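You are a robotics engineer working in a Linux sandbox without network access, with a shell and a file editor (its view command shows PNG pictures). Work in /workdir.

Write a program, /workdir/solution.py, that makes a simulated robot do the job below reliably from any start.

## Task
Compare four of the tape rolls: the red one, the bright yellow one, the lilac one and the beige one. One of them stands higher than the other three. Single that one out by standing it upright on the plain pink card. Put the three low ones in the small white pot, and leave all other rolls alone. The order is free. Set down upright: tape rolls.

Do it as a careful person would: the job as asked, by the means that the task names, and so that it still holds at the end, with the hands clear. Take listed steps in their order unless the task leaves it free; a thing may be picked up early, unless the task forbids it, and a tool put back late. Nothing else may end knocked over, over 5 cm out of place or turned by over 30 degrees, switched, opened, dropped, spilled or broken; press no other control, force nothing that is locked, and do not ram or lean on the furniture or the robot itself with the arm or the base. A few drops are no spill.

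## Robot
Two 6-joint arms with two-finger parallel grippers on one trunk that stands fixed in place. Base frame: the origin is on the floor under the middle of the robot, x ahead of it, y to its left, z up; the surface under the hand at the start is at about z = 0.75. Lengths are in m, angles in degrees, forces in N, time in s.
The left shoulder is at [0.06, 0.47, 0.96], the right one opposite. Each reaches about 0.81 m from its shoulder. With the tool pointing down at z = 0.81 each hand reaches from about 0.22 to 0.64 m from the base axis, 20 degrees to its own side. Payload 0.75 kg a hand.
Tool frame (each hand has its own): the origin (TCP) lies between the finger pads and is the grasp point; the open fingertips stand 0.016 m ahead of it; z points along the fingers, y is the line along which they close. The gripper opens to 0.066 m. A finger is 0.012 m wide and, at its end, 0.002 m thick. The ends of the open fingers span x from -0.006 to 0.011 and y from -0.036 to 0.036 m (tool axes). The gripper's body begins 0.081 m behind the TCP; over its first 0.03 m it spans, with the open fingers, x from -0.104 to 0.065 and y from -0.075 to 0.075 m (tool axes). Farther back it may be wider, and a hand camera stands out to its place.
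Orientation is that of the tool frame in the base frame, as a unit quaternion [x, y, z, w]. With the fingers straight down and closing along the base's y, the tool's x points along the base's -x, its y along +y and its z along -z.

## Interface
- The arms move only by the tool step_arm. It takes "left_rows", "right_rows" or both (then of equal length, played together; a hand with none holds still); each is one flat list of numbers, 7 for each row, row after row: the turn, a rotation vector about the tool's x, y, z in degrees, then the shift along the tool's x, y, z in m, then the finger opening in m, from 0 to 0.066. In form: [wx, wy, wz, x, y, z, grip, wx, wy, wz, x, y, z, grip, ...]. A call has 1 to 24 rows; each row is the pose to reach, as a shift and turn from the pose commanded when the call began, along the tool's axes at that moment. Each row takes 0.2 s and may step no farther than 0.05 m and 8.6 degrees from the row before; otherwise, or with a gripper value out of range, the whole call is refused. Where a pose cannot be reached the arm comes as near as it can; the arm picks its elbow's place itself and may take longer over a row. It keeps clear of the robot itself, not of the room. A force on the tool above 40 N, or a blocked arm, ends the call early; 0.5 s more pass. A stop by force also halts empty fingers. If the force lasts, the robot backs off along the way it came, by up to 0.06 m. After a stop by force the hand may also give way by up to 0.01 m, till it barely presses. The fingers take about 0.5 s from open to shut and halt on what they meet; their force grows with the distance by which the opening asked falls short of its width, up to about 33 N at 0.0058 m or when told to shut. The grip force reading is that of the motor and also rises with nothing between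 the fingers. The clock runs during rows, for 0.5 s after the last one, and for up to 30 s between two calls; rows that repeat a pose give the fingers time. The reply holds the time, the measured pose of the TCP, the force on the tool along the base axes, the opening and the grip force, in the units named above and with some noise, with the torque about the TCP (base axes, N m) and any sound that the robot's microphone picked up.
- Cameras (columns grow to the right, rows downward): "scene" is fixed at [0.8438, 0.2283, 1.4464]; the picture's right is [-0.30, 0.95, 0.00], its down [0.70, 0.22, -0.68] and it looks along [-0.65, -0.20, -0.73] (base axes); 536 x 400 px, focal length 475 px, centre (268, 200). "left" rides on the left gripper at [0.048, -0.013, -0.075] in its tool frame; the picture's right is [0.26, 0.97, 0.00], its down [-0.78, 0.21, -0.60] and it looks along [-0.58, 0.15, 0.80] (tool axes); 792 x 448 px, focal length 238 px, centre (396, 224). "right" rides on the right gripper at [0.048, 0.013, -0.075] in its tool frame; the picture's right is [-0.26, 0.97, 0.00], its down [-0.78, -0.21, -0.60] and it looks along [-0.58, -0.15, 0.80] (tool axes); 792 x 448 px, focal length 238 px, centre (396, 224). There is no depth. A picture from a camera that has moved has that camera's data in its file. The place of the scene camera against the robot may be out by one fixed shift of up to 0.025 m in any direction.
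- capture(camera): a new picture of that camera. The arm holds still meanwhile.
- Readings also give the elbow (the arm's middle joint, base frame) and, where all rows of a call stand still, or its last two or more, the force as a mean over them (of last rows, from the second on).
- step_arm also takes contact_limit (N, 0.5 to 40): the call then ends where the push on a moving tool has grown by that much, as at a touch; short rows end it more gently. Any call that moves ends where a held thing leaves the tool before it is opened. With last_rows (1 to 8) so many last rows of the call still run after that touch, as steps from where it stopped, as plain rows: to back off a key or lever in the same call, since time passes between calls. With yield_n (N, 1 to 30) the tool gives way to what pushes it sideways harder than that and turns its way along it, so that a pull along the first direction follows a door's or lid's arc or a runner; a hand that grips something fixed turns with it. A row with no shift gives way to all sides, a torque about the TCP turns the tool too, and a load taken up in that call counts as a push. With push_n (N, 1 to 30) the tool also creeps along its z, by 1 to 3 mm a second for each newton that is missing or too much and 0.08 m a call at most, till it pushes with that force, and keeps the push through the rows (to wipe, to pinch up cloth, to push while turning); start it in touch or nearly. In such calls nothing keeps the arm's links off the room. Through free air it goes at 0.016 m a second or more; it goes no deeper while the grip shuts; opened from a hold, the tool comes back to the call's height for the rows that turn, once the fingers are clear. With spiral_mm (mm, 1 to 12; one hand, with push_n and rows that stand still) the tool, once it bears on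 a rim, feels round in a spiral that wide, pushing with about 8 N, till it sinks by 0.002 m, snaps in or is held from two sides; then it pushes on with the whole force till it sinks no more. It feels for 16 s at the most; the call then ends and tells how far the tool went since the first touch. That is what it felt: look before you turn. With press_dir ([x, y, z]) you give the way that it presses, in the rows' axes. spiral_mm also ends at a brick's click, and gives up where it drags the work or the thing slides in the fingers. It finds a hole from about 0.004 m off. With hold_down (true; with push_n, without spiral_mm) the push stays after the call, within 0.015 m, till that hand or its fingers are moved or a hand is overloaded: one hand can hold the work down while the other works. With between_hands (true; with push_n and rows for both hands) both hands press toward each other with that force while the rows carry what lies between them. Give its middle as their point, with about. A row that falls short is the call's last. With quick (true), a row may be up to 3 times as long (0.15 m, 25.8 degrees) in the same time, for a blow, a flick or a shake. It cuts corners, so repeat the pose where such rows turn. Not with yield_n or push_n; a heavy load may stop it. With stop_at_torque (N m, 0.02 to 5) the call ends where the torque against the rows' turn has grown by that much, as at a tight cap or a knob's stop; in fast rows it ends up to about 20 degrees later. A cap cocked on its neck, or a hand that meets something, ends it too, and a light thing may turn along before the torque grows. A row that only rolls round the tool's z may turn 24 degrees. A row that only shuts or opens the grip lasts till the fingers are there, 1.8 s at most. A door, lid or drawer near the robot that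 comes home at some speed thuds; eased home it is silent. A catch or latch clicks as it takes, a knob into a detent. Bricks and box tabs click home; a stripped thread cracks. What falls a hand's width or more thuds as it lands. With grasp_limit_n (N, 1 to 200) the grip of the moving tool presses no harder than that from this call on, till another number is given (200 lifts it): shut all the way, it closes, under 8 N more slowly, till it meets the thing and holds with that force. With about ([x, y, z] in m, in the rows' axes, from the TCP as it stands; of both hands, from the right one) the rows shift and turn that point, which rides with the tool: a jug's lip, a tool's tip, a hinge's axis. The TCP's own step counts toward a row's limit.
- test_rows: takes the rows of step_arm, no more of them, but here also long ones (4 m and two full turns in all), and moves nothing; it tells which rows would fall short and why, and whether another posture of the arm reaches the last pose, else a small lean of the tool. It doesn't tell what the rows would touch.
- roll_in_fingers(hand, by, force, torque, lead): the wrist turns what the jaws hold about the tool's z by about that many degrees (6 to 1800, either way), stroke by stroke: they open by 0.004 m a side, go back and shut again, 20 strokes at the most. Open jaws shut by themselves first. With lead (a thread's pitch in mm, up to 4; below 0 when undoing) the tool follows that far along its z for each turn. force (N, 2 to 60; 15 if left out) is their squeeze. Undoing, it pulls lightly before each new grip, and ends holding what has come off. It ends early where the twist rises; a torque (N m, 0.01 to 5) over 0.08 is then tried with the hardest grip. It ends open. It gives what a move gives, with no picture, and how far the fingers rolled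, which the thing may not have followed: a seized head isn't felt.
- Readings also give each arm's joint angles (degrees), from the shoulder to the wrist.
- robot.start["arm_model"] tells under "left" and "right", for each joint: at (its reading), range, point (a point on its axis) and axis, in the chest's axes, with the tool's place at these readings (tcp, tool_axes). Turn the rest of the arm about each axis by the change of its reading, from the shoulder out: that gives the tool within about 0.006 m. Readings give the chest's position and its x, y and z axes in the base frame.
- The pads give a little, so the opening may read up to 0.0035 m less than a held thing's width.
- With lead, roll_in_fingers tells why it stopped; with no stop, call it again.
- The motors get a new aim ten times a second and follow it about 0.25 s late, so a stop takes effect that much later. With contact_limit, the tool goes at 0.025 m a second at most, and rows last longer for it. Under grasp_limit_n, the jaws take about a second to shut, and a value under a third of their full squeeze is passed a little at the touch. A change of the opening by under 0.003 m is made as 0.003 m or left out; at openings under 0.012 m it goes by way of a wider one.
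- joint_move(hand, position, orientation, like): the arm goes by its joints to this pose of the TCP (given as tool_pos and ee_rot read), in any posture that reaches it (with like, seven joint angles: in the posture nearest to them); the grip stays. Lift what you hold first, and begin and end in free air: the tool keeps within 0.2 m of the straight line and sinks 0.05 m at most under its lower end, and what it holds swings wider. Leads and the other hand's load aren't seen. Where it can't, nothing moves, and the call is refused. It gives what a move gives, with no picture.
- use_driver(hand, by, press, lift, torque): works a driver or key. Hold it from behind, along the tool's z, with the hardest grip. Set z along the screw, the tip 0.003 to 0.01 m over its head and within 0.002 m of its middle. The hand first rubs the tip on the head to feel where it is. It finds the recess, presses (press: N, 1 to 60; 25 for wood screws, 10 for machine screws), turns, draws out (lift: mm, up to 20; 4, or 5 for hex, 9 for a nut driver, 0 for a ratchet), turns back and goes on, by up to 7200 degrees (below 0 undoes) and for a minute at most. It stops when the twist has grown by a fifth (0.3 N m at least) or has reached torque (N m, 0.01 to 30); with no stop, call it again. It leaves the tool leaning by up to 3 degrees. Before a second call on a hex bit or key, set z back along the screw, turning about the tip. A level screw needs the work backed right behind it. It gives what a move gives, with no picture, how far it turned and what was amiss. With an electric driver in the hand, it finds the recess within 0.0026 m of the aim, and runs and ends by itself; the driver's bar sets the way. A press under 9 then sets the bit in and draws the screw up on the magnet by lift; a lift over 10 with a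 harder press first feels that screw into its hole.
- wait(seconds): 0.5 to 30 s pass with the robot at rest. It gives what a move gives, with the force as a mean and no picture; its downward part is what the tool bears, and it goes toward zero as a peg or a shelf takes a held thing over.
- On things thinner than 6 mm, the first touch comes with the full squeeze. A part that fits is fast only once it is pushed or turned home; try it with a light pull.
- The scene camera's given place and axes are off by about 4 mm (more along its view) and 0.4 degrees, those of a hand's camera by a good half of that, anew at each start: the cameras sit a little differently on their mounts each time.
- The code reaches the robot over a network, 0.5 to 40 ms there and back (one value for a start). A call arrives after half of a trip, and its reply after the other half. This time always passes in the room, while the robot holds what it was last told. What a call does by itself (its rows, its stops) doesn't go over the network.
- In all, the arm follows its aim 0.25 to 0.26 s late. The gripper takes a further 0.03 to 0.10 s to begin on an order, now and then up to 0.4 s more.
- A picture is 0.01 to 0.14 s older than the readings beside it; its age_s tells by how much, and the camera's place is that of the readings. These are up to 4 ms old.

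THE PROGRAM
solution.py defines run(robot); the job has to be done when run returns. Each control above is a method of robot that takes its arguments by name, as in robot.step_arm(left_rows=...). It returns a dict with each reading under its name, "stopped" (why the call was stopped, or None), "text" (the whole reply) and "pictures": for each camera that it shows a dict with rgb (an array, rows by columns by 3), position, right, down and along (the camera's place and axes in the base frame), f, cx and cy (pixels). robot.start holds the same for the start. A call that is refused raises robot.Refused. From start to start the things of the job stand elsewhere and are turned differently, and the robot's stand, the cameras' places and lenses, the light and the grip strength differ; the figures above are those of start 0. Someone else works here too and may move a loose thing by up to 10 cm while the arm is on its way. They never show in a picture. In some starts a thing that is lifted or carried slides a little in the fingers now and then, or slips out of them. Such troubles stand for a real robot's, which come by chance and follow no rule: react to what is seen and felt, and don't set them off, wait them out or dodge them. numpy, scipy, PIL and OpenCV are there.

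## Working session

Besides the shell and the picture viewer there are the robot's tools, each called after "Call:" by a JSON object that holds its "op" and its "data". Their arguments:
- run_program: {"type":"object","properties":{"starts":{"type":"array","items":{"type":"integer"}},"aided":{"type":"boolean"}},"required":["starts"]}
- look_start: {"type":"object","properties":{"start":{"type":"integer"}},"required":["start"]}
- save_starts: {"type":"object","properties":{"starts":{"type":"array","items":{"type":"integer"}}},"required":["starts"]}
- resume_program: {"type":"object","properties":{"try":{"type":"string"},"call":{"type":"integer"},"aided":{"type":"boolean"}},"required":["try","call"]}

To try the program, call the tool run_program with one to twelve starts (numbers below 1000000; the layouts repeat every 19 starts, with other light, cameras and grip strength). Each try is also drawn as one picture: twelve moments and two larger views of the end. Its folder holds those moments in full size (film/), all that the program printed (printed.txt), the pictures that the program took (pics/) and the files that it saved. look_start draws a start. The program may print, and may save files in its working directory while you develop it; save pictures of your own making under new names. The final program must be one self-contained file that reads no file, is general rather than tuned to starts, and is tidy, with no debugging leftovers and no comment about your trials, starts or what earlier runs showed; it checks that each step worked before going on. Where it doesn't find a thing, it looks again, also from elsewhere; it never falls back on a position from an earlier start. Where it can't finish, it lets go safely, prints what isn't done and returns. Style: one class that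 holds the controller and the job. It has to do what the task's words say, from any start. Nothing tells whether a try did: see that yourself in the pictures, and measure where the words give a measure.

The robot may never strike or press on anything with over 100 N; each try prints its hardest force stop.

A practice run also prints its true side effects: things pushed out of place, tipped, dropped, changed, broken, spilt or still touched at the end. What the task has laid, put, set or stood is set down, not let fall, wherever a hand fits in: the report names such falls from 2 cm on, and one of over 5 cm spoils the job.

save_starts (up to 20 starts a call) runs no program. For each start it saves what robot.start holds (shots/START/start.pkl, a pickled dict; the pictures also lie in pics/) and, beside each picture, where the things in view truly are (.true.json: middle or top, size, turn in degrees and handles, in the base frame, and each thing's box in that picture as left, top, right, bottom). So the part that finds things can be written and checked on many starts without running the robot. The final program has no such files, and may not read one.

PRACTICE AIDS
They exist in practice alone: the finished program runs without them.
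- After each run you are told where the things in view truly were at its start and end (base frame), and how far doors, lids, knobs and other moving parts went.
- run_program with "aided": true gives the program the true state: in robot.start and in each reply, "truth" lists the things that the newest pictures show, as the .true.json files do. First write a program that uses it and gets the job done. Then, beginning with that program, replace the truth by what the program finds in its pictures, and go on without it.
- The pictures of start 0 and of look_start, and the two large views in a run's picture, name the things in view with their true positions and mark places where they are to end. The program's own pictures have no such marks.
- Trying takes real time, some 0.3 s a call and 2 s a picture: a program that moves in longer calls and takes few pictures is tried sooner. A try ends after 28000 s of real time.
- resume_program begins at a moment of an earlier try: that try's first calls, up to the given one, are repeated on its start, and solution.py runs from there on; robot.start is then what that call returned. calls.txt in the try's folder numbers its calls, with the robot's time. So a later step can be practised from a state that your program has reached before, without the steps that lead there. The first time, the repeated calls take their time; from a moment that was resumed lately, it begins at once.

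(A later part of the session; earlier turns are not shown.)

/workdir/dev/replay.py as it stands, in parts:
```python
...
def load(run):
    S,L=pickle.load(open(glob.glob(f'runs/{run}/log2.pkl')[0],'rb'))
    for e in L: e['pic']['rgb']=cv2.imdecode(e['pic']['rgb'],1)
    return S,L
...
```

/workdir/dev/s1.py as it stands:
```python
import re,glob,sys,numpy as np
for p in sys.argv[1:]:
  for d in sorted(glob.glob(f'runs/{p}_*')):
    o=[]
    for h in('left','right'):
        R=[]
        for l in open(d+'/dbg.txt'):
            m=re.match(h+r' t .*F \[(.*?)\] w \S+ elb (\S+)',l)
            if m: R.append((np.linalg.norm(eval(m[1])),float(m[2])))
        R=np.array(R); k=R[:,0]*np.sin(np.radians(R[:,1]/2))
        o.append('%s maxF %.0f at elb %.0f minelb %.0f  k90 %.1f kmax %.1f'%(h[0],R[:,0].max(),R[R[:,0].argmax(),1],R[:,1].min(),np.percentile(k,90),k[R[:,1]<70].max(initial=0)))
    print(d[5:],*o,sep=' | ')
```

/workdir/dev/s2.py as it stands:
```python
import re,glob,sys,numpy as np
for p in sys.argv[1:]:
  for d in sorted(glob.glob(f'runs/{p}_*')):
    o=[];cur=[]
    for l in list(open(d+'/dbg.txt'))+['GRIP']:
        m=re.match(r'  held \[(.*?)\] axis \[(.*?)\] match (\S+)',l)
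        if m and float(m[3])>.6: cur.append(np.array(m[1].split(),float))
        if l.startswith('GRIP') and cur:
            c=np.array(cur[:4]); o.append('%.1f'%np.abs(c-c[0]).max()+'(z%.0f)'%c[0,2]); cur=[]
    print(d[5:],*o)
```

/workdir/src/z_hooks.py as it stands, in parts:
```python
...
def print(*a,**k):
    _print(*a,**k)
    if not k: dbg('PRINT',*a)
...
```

Call:
{"op": "run_program", "data": {"starts": [100,211,322,433,544,655,766,877], "aided": true}}

```text
start 100: the program ran to its end; ended at 161 s after 139 calls; force stops 0; side effects: none; picture: runs/020_start100/film.png
truly, at the start (base frame, m): wide map tape roll middle [0.375, -0.003, 0.772], turned -73.0 degrees; pink journalling card middle [0.466, 0.144, 0.75], turned 124.0 degrees; spare red tape roll middle [0.374, 0.195, 0.757], turned 105.0 degrees; white cup top [0.495, -0.16, 0.754], turned 84.0 degrees; spare lilac tape roll middle [0.416, -0.288, 0.757], turned -66.0 degrees; spare mustard tape roll middle [0.325, -0.086, 0.757], turned 24.0 degrees; small white pot middle [0.495, -0.16, 0.785], turned 84.0 degrees
truly, at the end (base frame, m): wide map tape roll middle [0.466, 0.145, 0.773], turned -55.0 degrees; pink journalling card middle [0.466, 0.144, 0.75], turned 124.0 degrees; spare red tape roll middle [0.5, -0.163, 0.791], turned 58.0 degrees; white cup top [0.495, -0.16, 0.754], turned 84.0 degrees; spare lilac tape roll middle [0.494, -0.157, 0.761], turned -83.0 degrees; spare mustard tape roll middle [0.496, -0.163, 0.776], turned 19.0 degrees; pen cap middle [0.549, 0.39, 0.756], turned -88.0 degrees; small white pot middle [0.495, -0.16, 0.785], turned 84.0 degrees; double-sided tape roll middle [0.588, -0.288, 0.754], turned 177.0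 degrees; meadow sticker photo middle [0.616, 0.473, 0.751], turned -90.0 degrees
truly, parts that move: bead page marker turns from -100 (shut) to 100 (open) degrees: 0.4 at the start, 0.4 to 0.4 on the way, 0.4 at the end; bead page marker turns from -100 (shut) to 100 (open) degrees: 0.4 at the start, 0.4 to 0.4 on the way, 0.4 at the end; bead page marker turns from -100 (shut) to 100 (open) degrees: 0.4 at the start, 0.4 to 0.4 on the way, 0.4 at the end; squared page turns from 0 (shut) to 180 (open) degrees: 180 at the start, 180 to 180 on the way, 180 at the end; journal front cover turns from 0 (shut) to 180 (open) degrees: 180 at the start, 180 to 180 on the way, 180 at the end; checked page turns from 0 (shut) to 180 (open) degrees: -0 at the start, -0 to -0 on the way, -0 at the end; tea-stained page turns from 0 (shut) to 180 (open) degrees: -0 at the start, -0 to -0 on the way, -0 at the end; blue page turns from 0 (shut) to 180 (open) degrees: -0 at the start, -0 to -0 on the way, -0 at the end
Heights in mm: lilac 15, red 15, yellow 15, beige 45

start 211: the program ran to its end; ended at 157 s after 151 calls; force stops 0; side effects: none; picture: runs/020_start211/film.png
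truly, at the start (base frame, m): wide map tape roll middle [0.285, 0.01, 0.772], turned -164.0 degrees; pink journalling card middle [0.401, 0.208, 0.75], turned -63.0 degrees; spare red tape roll middle [0.305, 0.115, 0.757], turned -115.0 degrees; white cup top [0.401, 0.023, 0.754], turned 152.0 degrees; spare lilac tape roll middle [0.379, -0.156, 0.757], turned 108.0 degrees; spare mustard tape roll middle [0.255, -0.094, 0.757], turned -137.0 degrees; small white pot middle [0.401, 0.023, 0.785], turned 152.0 degrees; curl of backing paper middle [0.566, 0.112, 0.753], its own corners [[0.595, 0.122, 0.75], [0.547, 0.085, 0.75], [0.547, 0.085, 0.756], [0.595, 0.122, 0.756]], 77% lying open; bead page marker middle [0.592, 0.029, 0.755], turned to 0.4 degrees (shut -100.0, open 100.0); pen cap middle [0.499, 0.39, 0.756], turned -88.0 degrees; double-sided tape roll middle [0.538, -0.288, 0.754], turned 177.0 degrees; small kraft tape roll middle [0.61, -0.173, 0.756], turned -168.0 degrees; playground photo middle [0.611, -0.258, 0.751], its own corners [[0.549, -0.23, 0.751], [0.563, -0.306, 0.751], [0.673, -0.285, 0.751], [0.659, -0.21, 0.751]], 100% lying open; botanical book page middle [0.608, -0.278, 0.75], its own corners [[0.52, -0.24, 0.75], [0.555, -0.358, 0.75], [0.697, -0.316, 0.75], [0.662, -0.198, 0.75]], 100% lying open
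truly, at the end (base frame, m): wide map tape roll middle [0.401, 0.205, 0.773], turned -138.0 degrees; pink journalling card middle [0.401, 0.208, 0.75], turned -63.0 degrees; spare red tape roll middle [0.404, 0.022, 0.761], turned -115.0 degrees; spare lilac tape roll middle [0.408, 0.023, 0.791], turned 122.0 degrees; spare mustard tape roll middle [0.403, 0.022, 0.776], turned -130.0 degrees; pen cap middle [0.499, 0.39, 0.756], turned -88.0 degrees; black journal pen middle [0.497, 0.444, 0.755], turned -88.0 degrees; double-sided tape roll middle [0.538, -0.288, 0.754], turned 177.0 degrees; meadow sticker photo middle [0.566, 0.473, 0.751], turned -90.0 degrees; small white pot middle [0.401, 0.023, 0.785], turned 152.0 degrees; botanical book page middle [0.608, -0.278, 0.75], its own corners [[0.52, -0.24, 0.75], [0.555, -0.358, 0.75], [0.697, -0.316, 0.75], [0.662, -0.198, 0.75]], 100% lying open; beach sticker photo middle [0.566, 0.557, 0.751], turned -90.0 degrees; playground photo middle [0.611, -0.258, 0.751], its own corners [[0.549, -0.23, 0.751], [0.563, -0.306, 0.751], [0.673, -0.285, 0.751], [0.659, -0.21, 0.751]], 100% lying open; poem page middle [0.635, -0.356, 0.751], its own corners [[0.583, -0.245, 0.751], [0.516, -0.385, 0.75], [0.687, -0.465, 0.763], [0.755, -0.328, 0.75]], 100% lying open
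truly, parts that move: bead page marker turns from -100 (shut) to 100 (open) degrees: 0.4 at the start, 0.4 to 0.4 on the way, 0.4 at the end; bead page marker turns from -100 (shut) to 100 (open) degrees: 0.4 at the start, 0.4 to 0.4 on the way, 0.4 at the end; bead page marker turns from -100 (shut) to 100 (open) degrees: 0.4 at the start, 0.4 to 0.4 on the way, 0.4 at the end; squared page turns from 0 (shut) to 180 (open) degrees: 180 at the start, 180 to 180 on the way, 180 at the end; journal front cover turns from 0 (shut) to 180 (open) degrees: 180 at the start, 180 to 180 on the way, 180 at the end; checked page turns from 0 (shut) to 180 (open) degrees: -0 at the start, -0 to -0 on the way, -0 at the end; tea-stained page turns from 0 (shut) to 180 (open) degrees: -0 at the start, -0 to -0 on the way, -0 at the end; blue page turns from 0 (shut) to 180 (open) degrees: -0 at the start, -0 to -0 on the way, -0 at the end
Heights in mm: lilac 14, red 15, yellow 16, beige 44

start 322: the program ran to its end; ended at 134 s after 118 calls; force stops 0; side effects: none; picture: runs/020_start322/film.png
truly, at the start (base frame, m): wide map tape roll middle [0.376, -0.014, 0.772], turned 114.0 degrees; pink journalling card middle [0.514, 0.156, 0.75], turned -97.0 degrees; spare red tape roll middle [0.493, -0.005, 0.757], turned -20.0 degrees; white cup top [0.479, -0.167, 0.754], turned -69.0 degrees; spare lilac tape roll middle [0.397, -0.265, 0.757], turned -144.0 degrees; spare mustard tape roll middle [0.366, -0.126, 0.757], turned -104.0 degrees; small white pot middle [0.479, -0.167, 0.785], turned -69.0 degrees; curl of backing paper middle [0.666, 0.062, 0.753], its own corners [[0.695, 0.072, 0.75], [0.647, 0.035, 0.75], [0.647, 0.035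, 0.756], [0.695, 0.072, 0.756]], 77% lying open; bead page marker middle [0.692, -0.021, 0.755], turned to 0.4 degrees (shut -100.0, open 100.0); bead page marker middle [0.693, -0.037, 0.755], turned to 0.4 degrees (shut -100.0, open 100.0); pen cap middle [0.599, 0.34, 0.756], turned -88.0 degrees
truly, at the end (base frame, m): wide map tape roll middle [0.516, 0.154, 0.773], turned 138.0 degrees; pink journalling card middle [0.514, 0.156, 0.75], turned -97.0 degrees; spare red tape roll middle [0.484, -0.17, 0.791], turned -31.0 degrees; white cup top [0.479, -0.167, 0.754], turned -69.0 degrees; spare mustard tape roll middle [0.484, -0.169, 0.776], turned -108.0 degrees; small white pot middle [0.479, -0.167, 0.785], turned -69.0 degrees; pen cap middle [0.599, 0.34, 0.756], turned -88.0 degrees; black journal pen middle [0.597, 0.394, 0.755], turned -88.0 degrees; double-sided tape roll middle [0.638, -0.338, 0.754], turned 177.0 degrees
truly, parts that move: bead page marker turns from -100 (shut) to 100 (open) degrees: 0.4 at the start, 0.4 to 0.4 on the way, 0.4 at the end; bead page marker turns from -100 (shut) to 100 (open) degrees: 0.4 at the start, 0.4 to 0.4 on the way, 0.4 at the end; squared page turns from 0 (shut) to 180 (open) degrees: 180 at the start, 180 to 180 on the way, 180 at the end; journal front cover turns from 0 (shut) to 180 (open) degrees: 180 at the start, 180 to 180 on the way, 180 at the end; blue page turns from 0 (shut) to 180 (open) degrees: -0 at the start, -0 to -0 on the way, -0 at the end; bead page marker turns from -100 (shut) to 100 (open) degrees: 0.4 at the start, 0.4 to 0.4 on the way, 0.4 at the end; tea-stained page turns from 0 (shut) to 180 (open) degrees: -0 at the start, -0 to -0 on the way, -0 at the end; checked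 page turns from 0 (shut) to 180 (open) degrees: -0 at the start, -0 to -0 on the way, -0 at the end
Heights in mm: lilac 14, red 15, yellow 15, beige 45

start 433: the program ran to its end; ended at 166 s after 143 calls; force stops 0; side effects: none; picture: runs/020_start433/film.png
truly, at the start (base frame, m): wide map tape roll middle [0.326, 0.057, 0.772], turned 60.0 degrees; pink journalling card middle [0.475, 0.072, 0.75], turned -72.0 degrees; spare red tape roll middle [0.417, 0.222, 0.757], turned 31.0 degrees; white cup top [0.499, -0.052, 0.754], turned -170.0 degrees; spare lilac tape roll middle [0.357, -0.247, 0.757], turned 33.0 degrees; spare mustard tape roll middle [0.369, -0.029, 0.757], turned -91.0 degrees; small white pot middle [0.499, -0.052, 0.785], turned -170.0 degrees; double-sided tape roll middle [0.588, -0.288, 0.754], turned 177.0 degrees; curl of backing paper middle [0.616, 0.112, 0.753], its own corners [[0.645, 0.122, 0.75], [0.597, 0.085, 0.75], [0.597, 0.085, 0.756], [0.645, 0.122, 0.756]], 77% lying open; bead page marker middle [0.643, 0.013, 0.755], turned to 0.4 degrees (shut -100.0, open 100.0); small kraft tape roll middle [0.66, -0.173, 0.756], turned -168.0 degrees; bead page marker middle [0.642, 0.029, 0.755], turned to 0.4 degrees (shut -100.0, open 100.0); pen cap middle [0.549, 0.39, 0.756], turned -88.0 degrees; playground photo middle [0.661, -0.258, 0.751], its own corners [[0.599, -0.23, 0.751], [0.613, -0.306, 0.751], [0.723, -0.285, 0.751], [0.709, -0.21, 0.751]], 100% lying open; botanical book page middle [0.658, -0.278, 0.75], its own corners [[0.57, -0.24, 0.75], [0.605, -0.358, 0.75], [0.747, -0.316, 0.75], [0.712, -0.198, 0.75]], 100% lying open
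truly, at the end (base frame, m): wide map tape roll middle [0.476, 0.07, 0.773], turned 80.0 degrees; pink journalling card middle [0.475, 0.072, 0.75], turned -72.0 degrees; spare red tape roll middle [0.503, -0.056, 0.791], turned -23.0 degrees; white cup top [0.499, -0.052, 0.754], turned -171.0 degrees; spare lilac tape roll middle [0.502, -0.051, 0.761], turned 52.0 degrees; spare mustard tape roll middle [0.502, -0.053, 0.776], turned -93.0 degrees; pen cap middle [0.549, 0.39, 0.756], turned -88.0 degrees; black journal pen middle [0.547, 0.444, 0.755], turned -88.0 degrees; double-sided tape roll middle [0.588, -0.288, 0.754], turned 177.0 degrees; small white pot middle [0.499, -0.052, 0.785], turned -171.0 degrees; meadow sticker photo middle [0.616, 0.473, 0.751], turned -90.0 degrees
truly, parts that move: bead page marker turns from -100 (shut) to 100 (open) degrees: 0.4 at the start, 0.4 to 0.4 on the way, 0.4 at the end; bead page marker turns from -100 (shut) to 100 (open) degrees: 0.4 at the start, 0.4 to 0.4 on the way, 0.4 at the end; bead page marker turns from -100 (shut) to 100 (open) degrees: 0.4 at the start, 0.4 to 0.4 on the way, 0.4 at the end; squared page turns from 0 (shut) to 180 (open) degrees: 180 at the start, 180 to 180 on the way, 180 at the end; journal front cover turns from 0 (shut) to 180 (open) degrees: 180 at the start, 180 to 180 on the way, 180 at the end; checked page turns from 0 (shut) to 180 (open) degrees: -0 at the start, -0 to -0 on the way, -0 at the end; tea-stained page turns from 0 (shut) to 180 (open) degrees: -0 at the start, -0 to -0 on the way, -0 at the end; blue page turns from 0 (shut) to 180 (open) degrees: -0 at the start, -0 to -0 on the way, -0 at the end
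Heights in mm: lilac 14, red 15, yellow 15, beige 45

start 544: the program ran to its end; ended at 154 s after 137 calls; force stops 0; side effects: none; picture: runs/020_start544/film.png
truly, at the start (base frame, m): wide map tape roll middle [0.291, 0.105, 0.772], turned 105.0 degrees; pink journalling card middle [0.488, 0.225, 0.75], turned -17.0 degrees; spare red tape roll middle [0.371, 0.234, 0.757], turned -154.0 degrees; white cup top [0.455, 0.017, 0.754], turned -113.0 degrees; spare lilac tape roll middle [0.373, -0.257, 0.757], turned -92.0 degrees; spare mustard tape roll middle [0.333, -0.071, 0.757], turned 83.0 degrees; small white pot middle [0.455, 0.017, 0.785], turned -113.0 degrees; double-sided tape roll middle [0.588, -0.238, 0.754], turned 177.0 degrees; curl of backing paper middle [0.616, 0.162, 0.753], its own corners [[0.645, 0.172, 0.75], [0.597, 0.135, 0.75], [0.597, 0.135, 0.756], [0.645, 0.172, 0.756]], 77% lying open; small kraft tape roll middle [0.66, -0.123, 0.756], turned -168.0 degrees; bead page marker middle [0.642, 0.079, 0.755], turned to 0.4 degrees (shut -100.0, open 100.0); bead page marker middle [0.643, 0.063, 0.755], turned to 0.4 degrees (shut -100.0, open 100.0); playground photo middle [0.661, -0.208, 0.751], its own corners [[0.599, -0.18, 0.751], [0.613, -0.256, 0.751], [0.723, -0.235, 0.751], [0.709, -0.16, 0.751]], 100% lying open; botanical book page middle [0.658, -0.228, 0.75], its own corners [[0.57, -0.19, 0.75], [0.605, -0.308, 0.75], [0.747, -0.266, 0.75], [0.712, -0.148, 0.75]], 100% lying open
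truly, at the end (base frame, m): wide map tape roll middle [0.489, 0.225, 0.773], turned 133.0 degrees; pink journalling card middle [0.488, 0.225, 0.75], turned -17.0 degrees; spare red tape roll middle [0.457, 0.017, 0.761], turned -164.0 degrees; white cup top [0.455, 0.017, 0.754], turned -113.0 degrees; spare lilac tape roll middle [0.461, 0.021, 0.791], turned -62.0 degrees; spare mustard tape roll middle [0.46, 0.018, 0.776], turned 94.0 degrees; pen cap middle [0.549, 0.44, 0.756], turned -88.0 degrees; black journal pen middle [0.547, 0.494, 0.755], turned -88.0 degrees; double-sided tape roll middle [0.588, -0.238, 0.754], turned 177.0 degrees; small white pot middle [0.455, 0.017, 0.785], turned -113.0 degrees
truly, parts that move: bead page marker turns from -100 (shut) to 100 (open) degrees: 0.4 at the start, 0.4 to 0.4 on the way, 0.4 at the end; bead page marker turns from -100 (shut) to 100 (open) degrees: 0.4 at the start, 0.4 to 0.4 on the way, 0.4 at the end; squared page turns from 0 (shut) to 180 (open) degrees: 180 at the start, 180 to 180 on the way, 180 at the end; journal front cover turns from 0 (shut) to 180 (open) degrees: 180 at the start, 180 to 180 on the way, 180 at the end; checked page turns from 0 (shut) to 180 (open) degrees: -0 at the start, -0 to -0 on the way, -0 at the end; tea-stained page turns from 0 (shut) to 180 (open) degrees: -0 at the start, -0 to -0 on the way, -0 at the end; blue page turns from 0 (shut) to 180 (open) degrees: -0 at the start, -0 to -0 on the way, -0 at the end
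Heights in mm: lilac 14, red 15, yellow 15, beige 44

start 655: the program ran to its end; ended at 191 s after 161 calls; force stops 1, the hardest at 40 N; side effects: none; picture: runs/020_start655/film.png
truly, at the start (base frame, m): wide map tape roll middle [0.385, 0.079, 0.772], turned -129.0 degrees; pink journalling card middle [0.548, 0.086, 0.75], turned -86.0 degrees; spare red tape roll middle [0.481, 0.18, 0.757], turned 171.0 degrees; spare lilac tape roll middle [0.472, -0.175, 0.757], turned -99.0 degrees; spare mustard tape roll middle [0.326, -0.007, 0.757], turned 91.0 degrees; small white pot middle [0.496, -0.078, 0.785], turned -30.0 degrees; curl of backing paper middle [0.666, 0.112, 0.753], its own corners [[0.695, 0.122, 0.75], [0.647, 0.085, 0.75], [0.647, 0.085, 0.756], [0.695, 0.122, 0.756]], 77% lying open
truly, at the end (base frame, m): wide map tape roll middle [0.546, 0.087, 0.773], turned -116.0 degrees; pink journalling card middle [0.55, 0.084, 0.75], turned -86.0 degrees; spare red tape roll middle [0.501, -0.082, 0.791], turned 130.0 degrees; white cup top [0.496, -0.078, 0.754], turned -31.0 degrees; spare lilac tape roll middle [0.499, -0.078, 0.761], turned -82.0 degrees; spare mustard tape roll middle [0.501, -0.079, 0.776], turned 94.0 degrees; pen cap middle [0.599, 0.39, 0.756], turned -88.0 degrees; black journal pen middle [0.597, 0.444, 0.755], turned -88.0 degrees; small white pot middle [0.496, -0.078, 0.785], turned -31.0 degrees; double-sided tape roll middle [0.638, -0.288, 0.754], turned 177.0 degrees
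truly, parts that move: bead page marker turns from -100 (shut) to 100 (open) degrees: 0.4 at the start, 0.4 to 0.4 on the way, 0.4 at the end; bead page marker turns from -100 (shut) to 100 (open) degrees: 0.4 at the start, 0.4 to 0.4 on the way, 0.4 at the end; squared page turns from 0 (shut) to 180 (open) degrees: 180 at the start, 180 to 180 on the way, 180 at the end; journal front cover turns from 0 (shut) to 180 (open) degrees: 180 at the start, 180 to 180 on the way, 180 at the end; checked page turns from 0 (shut) to 180 (open) degrees: -0 at the start, -0 to -0 on the way, -0 at the end; tea-stained page turns from 0 (shut) to 180 (open) degrees: -0 at the start, -0 to -0 on the way, -0 at the end; blue page turns from 0 (shut) to 180 (open) degrees: -0 at the start, -0 to -0 on the way, -0 at the end
Heights in mm: lilac 14, red 15, yellow 15, beige 45
Trouble with the red roll: stopped in row 1 (left hand): the force on the tool passed its limit at 40 N (the readings are from after the stop); the commanded pose is now the measured one.

start 766: the program ran to its end; ended at 168 s after 139 calls; force stops 0; side effects: none; picture: runs/020_start766/film.png
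truly, at the start (base frame, m): wide map tape roll middle [0.335, 0.028, 0.772], turned 113.0 degrees; pink journalling card middle [0.431, 0.12, 0.75], turned -177.0 degrees; spare red tape roll middle [0.388, 0.251, 0.757], turned -77.0 degrees; spare lilac tape roll middle [0.465, -0.289, 0.757], turned -30.0 degrees; spare mustard tape roll middle [0.337, -0.093, 0.757], turned 157.0 degrees; small white pot middle [0.543, -0.088, 0.785], turned 15.0 degrees; double-sided tape roll middle [0.638, -0.288, 0.754], turned 177.0 degrees; curl of backing paper middle [0.666, 0.112, 0.753], its own corners [[0.695, 0.122, 0.75], [0.647, 0.085, 0.75], [0.647, 0.085, 0.756], [0.695, 0.122, 0.756]], 77% lying open
truly, at the end (base frame, m): wide map tape roll middle [0.433, 0.119, 0.773], turned 129.0 degrees; pink journalling card middle [0.431, 0.12, 0.75], turned -177.0 degrees; spare red tape roll middle [0.547, -0.089, 0.791], turned -155.0 degrees; white cup top [0.543, -0.088, 0.754], turned 15.0 degrees; spare lilac tape roll middle [0.547, -0.088, 0.761], turned -2.0 degrees; spare mustard tape roll middle [0.548, -0.089, 0.776], turned 157.0 degrees; pen cap middle [0.599, 0.39, 0.756], turned -88.0 degrees; small white pot middle [0.543, -0.088, 0.785], turned 15.0 degrees; double-sided tape roll middle [0.638, -0.288, 0.754], turned 177.0 degrees
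truly, parts that move: bead page marker turns from -100 (shut) to 100 (open) degrees: 0.4 at the start, 0.4 to 0.4 on the way, 0.4 at the end; squared page turns from 0 (shut) to 180 (open) degrees: 180 at the start, 180 to 180 on the way, 180 at the end; journal front cover turns from 0 (shut) to 180 (open) degrees: 180 at the start, 180 to 180 on the way, 180 at the end; checked page turns from 0 (shut) to 180 (open) degrees: -0 at the start, -0 to -0 on the way, -0 at the end; tea-stained page turns from 0 (shut) to 180 (open) degrees: -0 at the start, -0 to -0 on the way, -0 at the end; bead page marker turns from -100 (shut) to 100 (open) degrees: 0.4 at the start, 0.4 to 0.4 on the way, 0.4 at the end; bead page marker turns from -100 (shut) to 100 (open) degrees: 0.4 at the start, 0.4 to 0.4 on the way, 0.4 at the end; blue page turns from 0 (shut) to 180 (open) degrees: -0 at the start, -0 to -0 on the way, -0 at the end
Heights in mm: red 14, lilac 14, yellow 15, beige 44

start 877: the program ran to its end; ended at 139 s after 118 calls; force stops 0; side effects: none; picture: runs/020_start877/film.png
truly, at the start (base frame, m): wide map tape roll middle [0.329, 0.092, 0.772], turned 3.0 degrees; pink journalling card middle [0.54, 0.135, 0.75], turned 116.0 degrees; spare red tape roll middle [0.333, -0.001, 0.757], turned 133.0 degrees; spare lilac tape roll middle [0.425, -0.135, 0.757], turned -92.0 degrees; spare mustard tape roll middle [0.343, -0.153, 0.757], turned 132.0 degrees; small white pot middle [0.521, -0.014, 0.785], turned 159.0 degrees; double-sided tape roll middle [0.638, -0.338, 0.754], turned 177.0 degrees
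truly, at the end (base frame, m): wide map tape roll middle [0.542, 0.134, 0.773], turned -2.0 degrees; pink journalling card middle [0.543, 0.133, 0.75], turned 116.0 degrees; spare red tape roll middle [0.527, -0.014, 0.791], turned 128.0 degrees; white cup top [0.521, -0.014, 0.754], turned 159.0 degrees; spare lilac tape roll middle [0.526, -0.013, 0.776], turned -79.0 degrees; spare mustard tape roll middle [0.525, -0.016, 0.761], turned 140.0 degrees; pen cap middle [0.599, 0.34, 0.756], turned -88.0 degrees; black journal pen middle [0.597, 0.394, 0.755], turned -88.0 degrees; double-sided tape roll middle [0.638, -0.338, 0.754], turned 177.0 degrees
truly, parts that move: bead page marker turns from -100 (shut) to 100 (open) degrees: 0.4 at the start, 0.4 to 0.4 on the way, 0.4 at the end; squared page turns from 0 (shut) to 180 (open) degrees: 180 at the start, 180 to 180 on the way, 180 at the end; journal front cover turns from 0 (shut) to 180 (open) degrees: 180 at the start, 180 to 180 on the way, 180 at the end; checked page turns from 0 (shut) to 180 (open) degrees: -0 at the start, -0 to -0 on the way, -0 at the end; bead page marker turns from -100 (shut) to 100 (open) degrees: 0.4 at the start, 0.4 to 0.4 on the way, 0.4 at the end; bead page marker turns from -100 (shut) to 100 (open) degrees: 0.4 at the start, 0.4 to 0.4 on the way, 0.4 at the end; tea-stained page turns from 0 (shut) to 180 (open) degrees: -0 at the start, -0 to -0 on the way, -0 at the end; blue page turns from 0 (shut) to 180 (open) degrees: -0 at the start, -0 to -0 on the way, -0 at the end
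Heights in mm: lilac 15, red 15, yellow 15, beige 44
```

```bash
cd /workdir; grep -B5 -A3 "PRINT Trouble" runs/020_start655/dbg.txt | sed 's/  */ /g;s/\[ /[/g' | cut -c1-180; python3 dev/s1.py 020; python3 dev/s2.py 020;  grep -h SOUND runs/020*/dbg.txt | sort | uniq -c; sed -n '/BRING beige/,$p' runs/020_start877/dbg.txt | tail -14 | sed 's/  */ /g;s/\[ /[/g' | cut -c1-170
```

```text
 find red [0.4819 0.1819 0.7627] h 0.0147 match 0.93 seen 0.83 col 1.00 dT [0.9 1.9 -2.3] skew [-1.3 0.3 0.5] cpu 0.08
left t 92.2 goal [0.4735 0.1657 0.7886] err [-0.2 -1.4 -0.7] [-0.1 0.1 0. ] F [2.6, -2.6, 5.4] w 0.0281 elb 79.1 T red [0.481, 0.18, 0.757] tilt 0 z [0.75, 0.765] 
 PIC 29 left call 81
 find red [0.4818 0.1813 0.7628] h 0.0147 match 0.91 seen 0.76 col 1.00 dT [0.8 1.3 -2.2] skew [-1.2 0.3 0.5] cpu 0.08
left t 93.7 goal [0.4734 0.1651 0.7689] err [-1.5 0.9 0.4] [0.1 0.2 -0. ] F [-0.9, 0.3, 4.1] w 0.0281 elb 79.7 T red [0.481, 0.18, 0.757] tilt 0 z [0.75, 0.765] 
PRINT Trouble with the red roll: stopped in row 1 (left hand): the force on the tool passed its limit at 40 N (the readings are from after the stop); the commanded pose is now the 
GRIP left 0.013 -> 0.0129 t 95.8 T red [0.479, 0.181, 0.757] tilt 0 z [0.75, 0.765] T pot [0.496, -0.078, 0.785] tilt 0 z [0.75, 0.82]
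left t 97.5 goal [0.4714 0.1662 0.8659] err [3. -1.5 12.1] [-0.7 -1.2 -0.2] F [-3.0, 2.7, -8.8] w 0.0129 elb 75.6 T red [0.479, 0.181, 0.757] tilt 0 z [0.75, 0.765] 
left t 99.0 goal [0.4346 0.2028 0.9618] err [-2. 2.6 0. ] [0.2 0. -0.1] F [15.4, -13.5, 0.4] w 0.0129 elb 84.7 T red [0.479, 0.181, 0.757] tilt 0 z [0.75, 0.765] 
020_start100 | l maxF 26 at elb 48 minelb 46  k90 11.3 kmax 11.5 | r maxF 24 at elb 66 minelb 66  k90 13.1 kmax 13.5
020_start211 | l maxF 30 at elb 55 minelb 55  k90 13.7 kmax 13.9 | r maxF 32 at elb 55 minelb 50  k90 13.3 kmax 14.6
020_start322 | l maxF 26 at elb 51 minelb 51  k90 11.9 kmax 12.1 | r maxF 27 at elb 58 minelb 52  k90 12.4 kmax 13.2
020_start433 | l maxF 33 at elb 51 minelb 48  k90 13.6 kmax 14.3 | r maxF 31 at elb 52 minelb 47  k90 13.3 kmax 14.1
020_start544 | l maxF 30 at elb 46 minelb 45  k90 12.6 kmax 13.1 | r maxF 24 at elb 59 minelb 59  k90 12.6 kmax 12.0
020_start655 | l maxF 32 at elb 49 minelb 47  k90 13.6 kmax 13.6 | r maxF 29 at elb 58 minelb 51  k90 12.7 kmax 14.0
020_start766 | l maxF 23 at elb 57 minelb 53  k90 12.2 kmax 12.3 | r maxF 27 at elb 52 minelb 45  k90 11.5 kmax 12.0
020_start877 | l maxF 28 at elb 53 minelb 47  k90 12.4 kmax 12.8 | r maxF 27 at elb 54 minelb 51  k90 12.0 kmax 12.7
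020_start100 1.4(z5) 0.7(z6) 0.4(z5) 0.6(z5) 0.6(z-0)
020_start211 0.9(z5) 0.9(z5) 0.6(z2) 0.6(z-2)
020_start322 1.1(z6) 0.8(z5) 0.8(z4) 1.6(z-5)
020_start433 0.5(z6) 0.6(z3) 0.5(z4) 0.8(z4) 0.3(z-2)
020_start544 0.4(z5) 0.6(z4) 0.6(z4) 1.3(z4) 0.7(z-3)
020_start655 0.8(z5) 0.9(z7) 0.7(z6) 1.1(z4) 0.2(z1)
020_start766 0.6(z8) 1.0(z5) 0.3(z5) 0.7(z6) 1.1(z-1)
020_start877 0.5(z7) 0.5(z6) 0.5(z5) 0.6(z-2)
left t 127.1 goal [0.5244 0.1234 0.832 ] err [-2.4 -1.1 -2.8] [0.1 0.5 0. ] F [5.8, -3.3, 5.3] w 0.0092 elb 52.4 T beige [0.538, 0.133, 0.809] tilt 2 z [0.785, 0.832] 
 PIC 39 left call 110
 held [2.5 16.4 -2.1] axis [-1.9 -1.2] match 0.95 col 1.00 T beige [0.538, 0.133, 0.809] tilt 2 z [0.785, 0.832]
 find card [0.54 0.134 0.75 ] h 0.0000 match 0.97 seen 0.58 col 1.00 dT [0. -1. 0.] skew [-0.7 -0. -0. ] cpu 0.05
left t 128.5 goal [0.5245 0.1238 0.8027] err [-1.4 0.5 -2. ] [0. 0.3 -0. ] F [2.9, -2.5, 5.5] w 0.0092 elb 54.2 T beige [0.539, 0.134, 0.781] tilt 2 z [0.757, 0.804] 
left t 129.6 goal [0.5245 0.1238 0.7907] err [0.8 0.3 3.3] [-0.2 -0.1 0. ] F [1.8, -2.2, 9.2] w 0.0092 elb 54.2 T beige [0.541, 0.134, 0.774] tilt 3 z [0.75, 0.798] 
RELEASE T beige [0.541, 0.134, 0.774] tilt 3 z [0.75, 0.798] 
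GRIP left 0.022 -> 0.0223 t 131.0 T beige [0.542, 0.134, 0.773] tilt 0 z [0.75, 0.795] T pot [0.521, -0.014, 0.785] tilt 0 z [0.75, 0.82]
left t 132.5 goal [0.525 0.1243 0.8659] err [-0.2 -0.7 -4.5] [0.2 0.4 -0.4] F [-3.4, 2.0, -7.9] w 0.0223 elb 48.8 T beige [0.542, 0.134, 0.773] tilt 0 z [0.75, 0.795] 
left t 134.8 goal [0.5339 0.1383 0.8959] err [0.5 -0.2 0.9] [-0.1 0.1 -0.1] F [7.2, -5.0, -4.2] w 0.0656 elb 47.3 T beige [0.542, 0.134, 0.773] tilt 0 z [0.75, 0.795] 
 PIC 40 left call 116
 find beige [0.5417 0.1329 0.796 ] h 0.0443 match 0.90 seen 1.00 col 1.00 dT [-0.3 -1.1 1. ] skew [-0.6 -0.2 -0.1] cpu 0.10
 find card [0.542 0.132 0.75 ] h 0.0000 match 0.94 seen 0.55 col 1.00 dT [-1. -1. 0.] skew [-0.6 -0.2 -0.1] cpu 0.04
left t 136.6 goal [0.4904 0.1751 0.974 ] err [2.3 -1.3 4.7] [-0.4 -0.7 0.2] F [19.5, -13.2, 1.8] w 0.0656 elb 62.0 T beige [0.542, 0.134, 0.773] tilt 0 z [0.75, 0.795] 
```

```bash
cd /workdir; cat > dev/s3.py <<'E'
import pickle,glob,sys,numpy as np
for p in sys.argv[1:]:
  for d in sorted(glob.glob(f'runs/{p}_*')):
    try: S,L=pickle.load(open(d+'/log2.pkl','rb'))
    except Exception: continue
    o=[]; first={}; done=set()
    for i,e in enumerate(L):
        J=pickle.loads(e['job'])
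        for a in J['arms'].values():
            if a.held: done.add(a.held.name)
        for n,t in e['truth'].items():
            c=t.get('centre') or t.get('top')
            if n in done or c is None: continue
            c=np.array(c); first.setdefault(n,c)
            if np.linalg.norm(c-first[n])>.012: o.append('%s %.0fmm pic%d'%(n,1e3*np.linalg.norm(c-first[n]),i)); first[n]=c
    if o: print(d[5:],o)
E
python3 dev/s3.py 012 013 014 015 018 019 020
```

```text
012_start0 ['beige 26mm pic48', 'beige 73mm pic49']
012_start13 ['yellow 96mm pic16']
012_start18 ['lilac 97mm pic7']
012_start9 ['yellow 55mm pic16']
015_start10 ['red 55mm pic8', 'red 32mm pic9']
015_start3 ['yellow 37mm pic18', 'yellow 22mm pic19']
018_start10 ['red 36mm pic8', 'red 33mm pic9']
018_start20 ['lilac 100mm pic9']
018_start31 ['lilac 22mm pic26', 'lilac 43mm pic27']
019_start19 ['yellow 59mm pic47']
019_start26 ['red 89mm pic43']
020_start211 ['yellow 12mm pic17', 'yellow 83mm pic18']
020_start433 ['lilac 48mm pic8', 'lilac 27mm pic9']
020_start655 ['yellow 58mm pic17', 'yellow 34mm pic18']
```

```bash
cd /workdir; grep -h "^  held" runs/01[589]_*/dbg.txt runs/020_*/dbg.txt | sed 's/.*match \([0-9.]*\) col \([0-9.]*\).*/\1 \2/' | sort | awk '{a[NR]=$0} END{for(i=1;i<=12;i++)print a[i]; print NR, a[int(NR/2)]}' | paste -s; grep -h "^  find pot" runs/01[589]_*/dbg.txt runs/020_*/dbg.txt | sed 's/.*match \([0-9.]*\) seen \([0-9.]*\).*/\1 \2/' | sort | head -20 | paste -s; grep -c "find .* None" runs/01[58]_*/dbg.txt runs/020_*/dbg.txt | paste -s; awk 'length>125' dev/clean.py | wc -l; which black ruff flake8 pyflakes
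```

```text
0.53 1.00	0.63 1.00	0.67 1.00	0.70 1.00	0.71 0.98	0.71 1.00	0.71 1.00	0.71 1.00	0.72 1.00	0.72 1.00	0.72 1.00	0.72 1.00	414 0.85 1.00
  find pot None  skew [-2.5 -3.8  1.7] cpu 0.64	  find pot None  skew [-2.5 -3.8  1.7] cpu 0.71	0.51 1.00	0.58 1.00	0.60 1.00	0.61 0.92	0.62 0.97	0.62 1.00	0.62 1.00	0.63 1.00	0.63 1.00	0.63 1.00	0.64 0.97	0.64 1.00	0.65 0.62	0.65 0.97	0.65 1.00	0.65 1.00	0.65 1.00	0.65 1.00
runs/015_start10/dbg.txt:0	runs/015_start17/dbg.txt:0	runs/015_start2/dbg.txt:5	runs/015_start3/dbg.txt:7	runs/015_start7/dbg.txt:0	runs/015_start9/dbg.txt:2	runs/018_start10/dbg.txt:0	runs/018_start20/dbg.txt:0	runs/018_start21/dbg.txt:0	runs/018_start24/dbg.txt:0	runs/018_start25/dbg.txt:0	runs/018_start31/dbg.txt:0	runs/020_start100/dbg.txt:0	runs/020_start211/dbg.txt:2	runs/020_start322/dbg.txt:0	runs/020_start433/dbg.txt:0	runs/020_start544/dbg.txt:0	runs/020_start655/dbg.txt:0	runs/020_start766/dbg.txt:0	runs/020_start877/dbg.txt:0
26which: no black in (/usr/local/sbin:/usr/local/bin:/usr/sbin:/usr/bin:/sbin:/bin)
which: no ruff in (/usr/local/sbin:/usr/local/bin:/usr/sbin:/usr/bin:/sbin:/bin)
which: no flake8 in (/usr/local/sbin:/usr/local/bin:/usr/sbin:/usr/bin:/sbin:/bin)
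which: no pyflakes in (/usr/local/sbin:/usr/local/bin:/usr/sbin:/usr/bin:/sbin:/bin)
```

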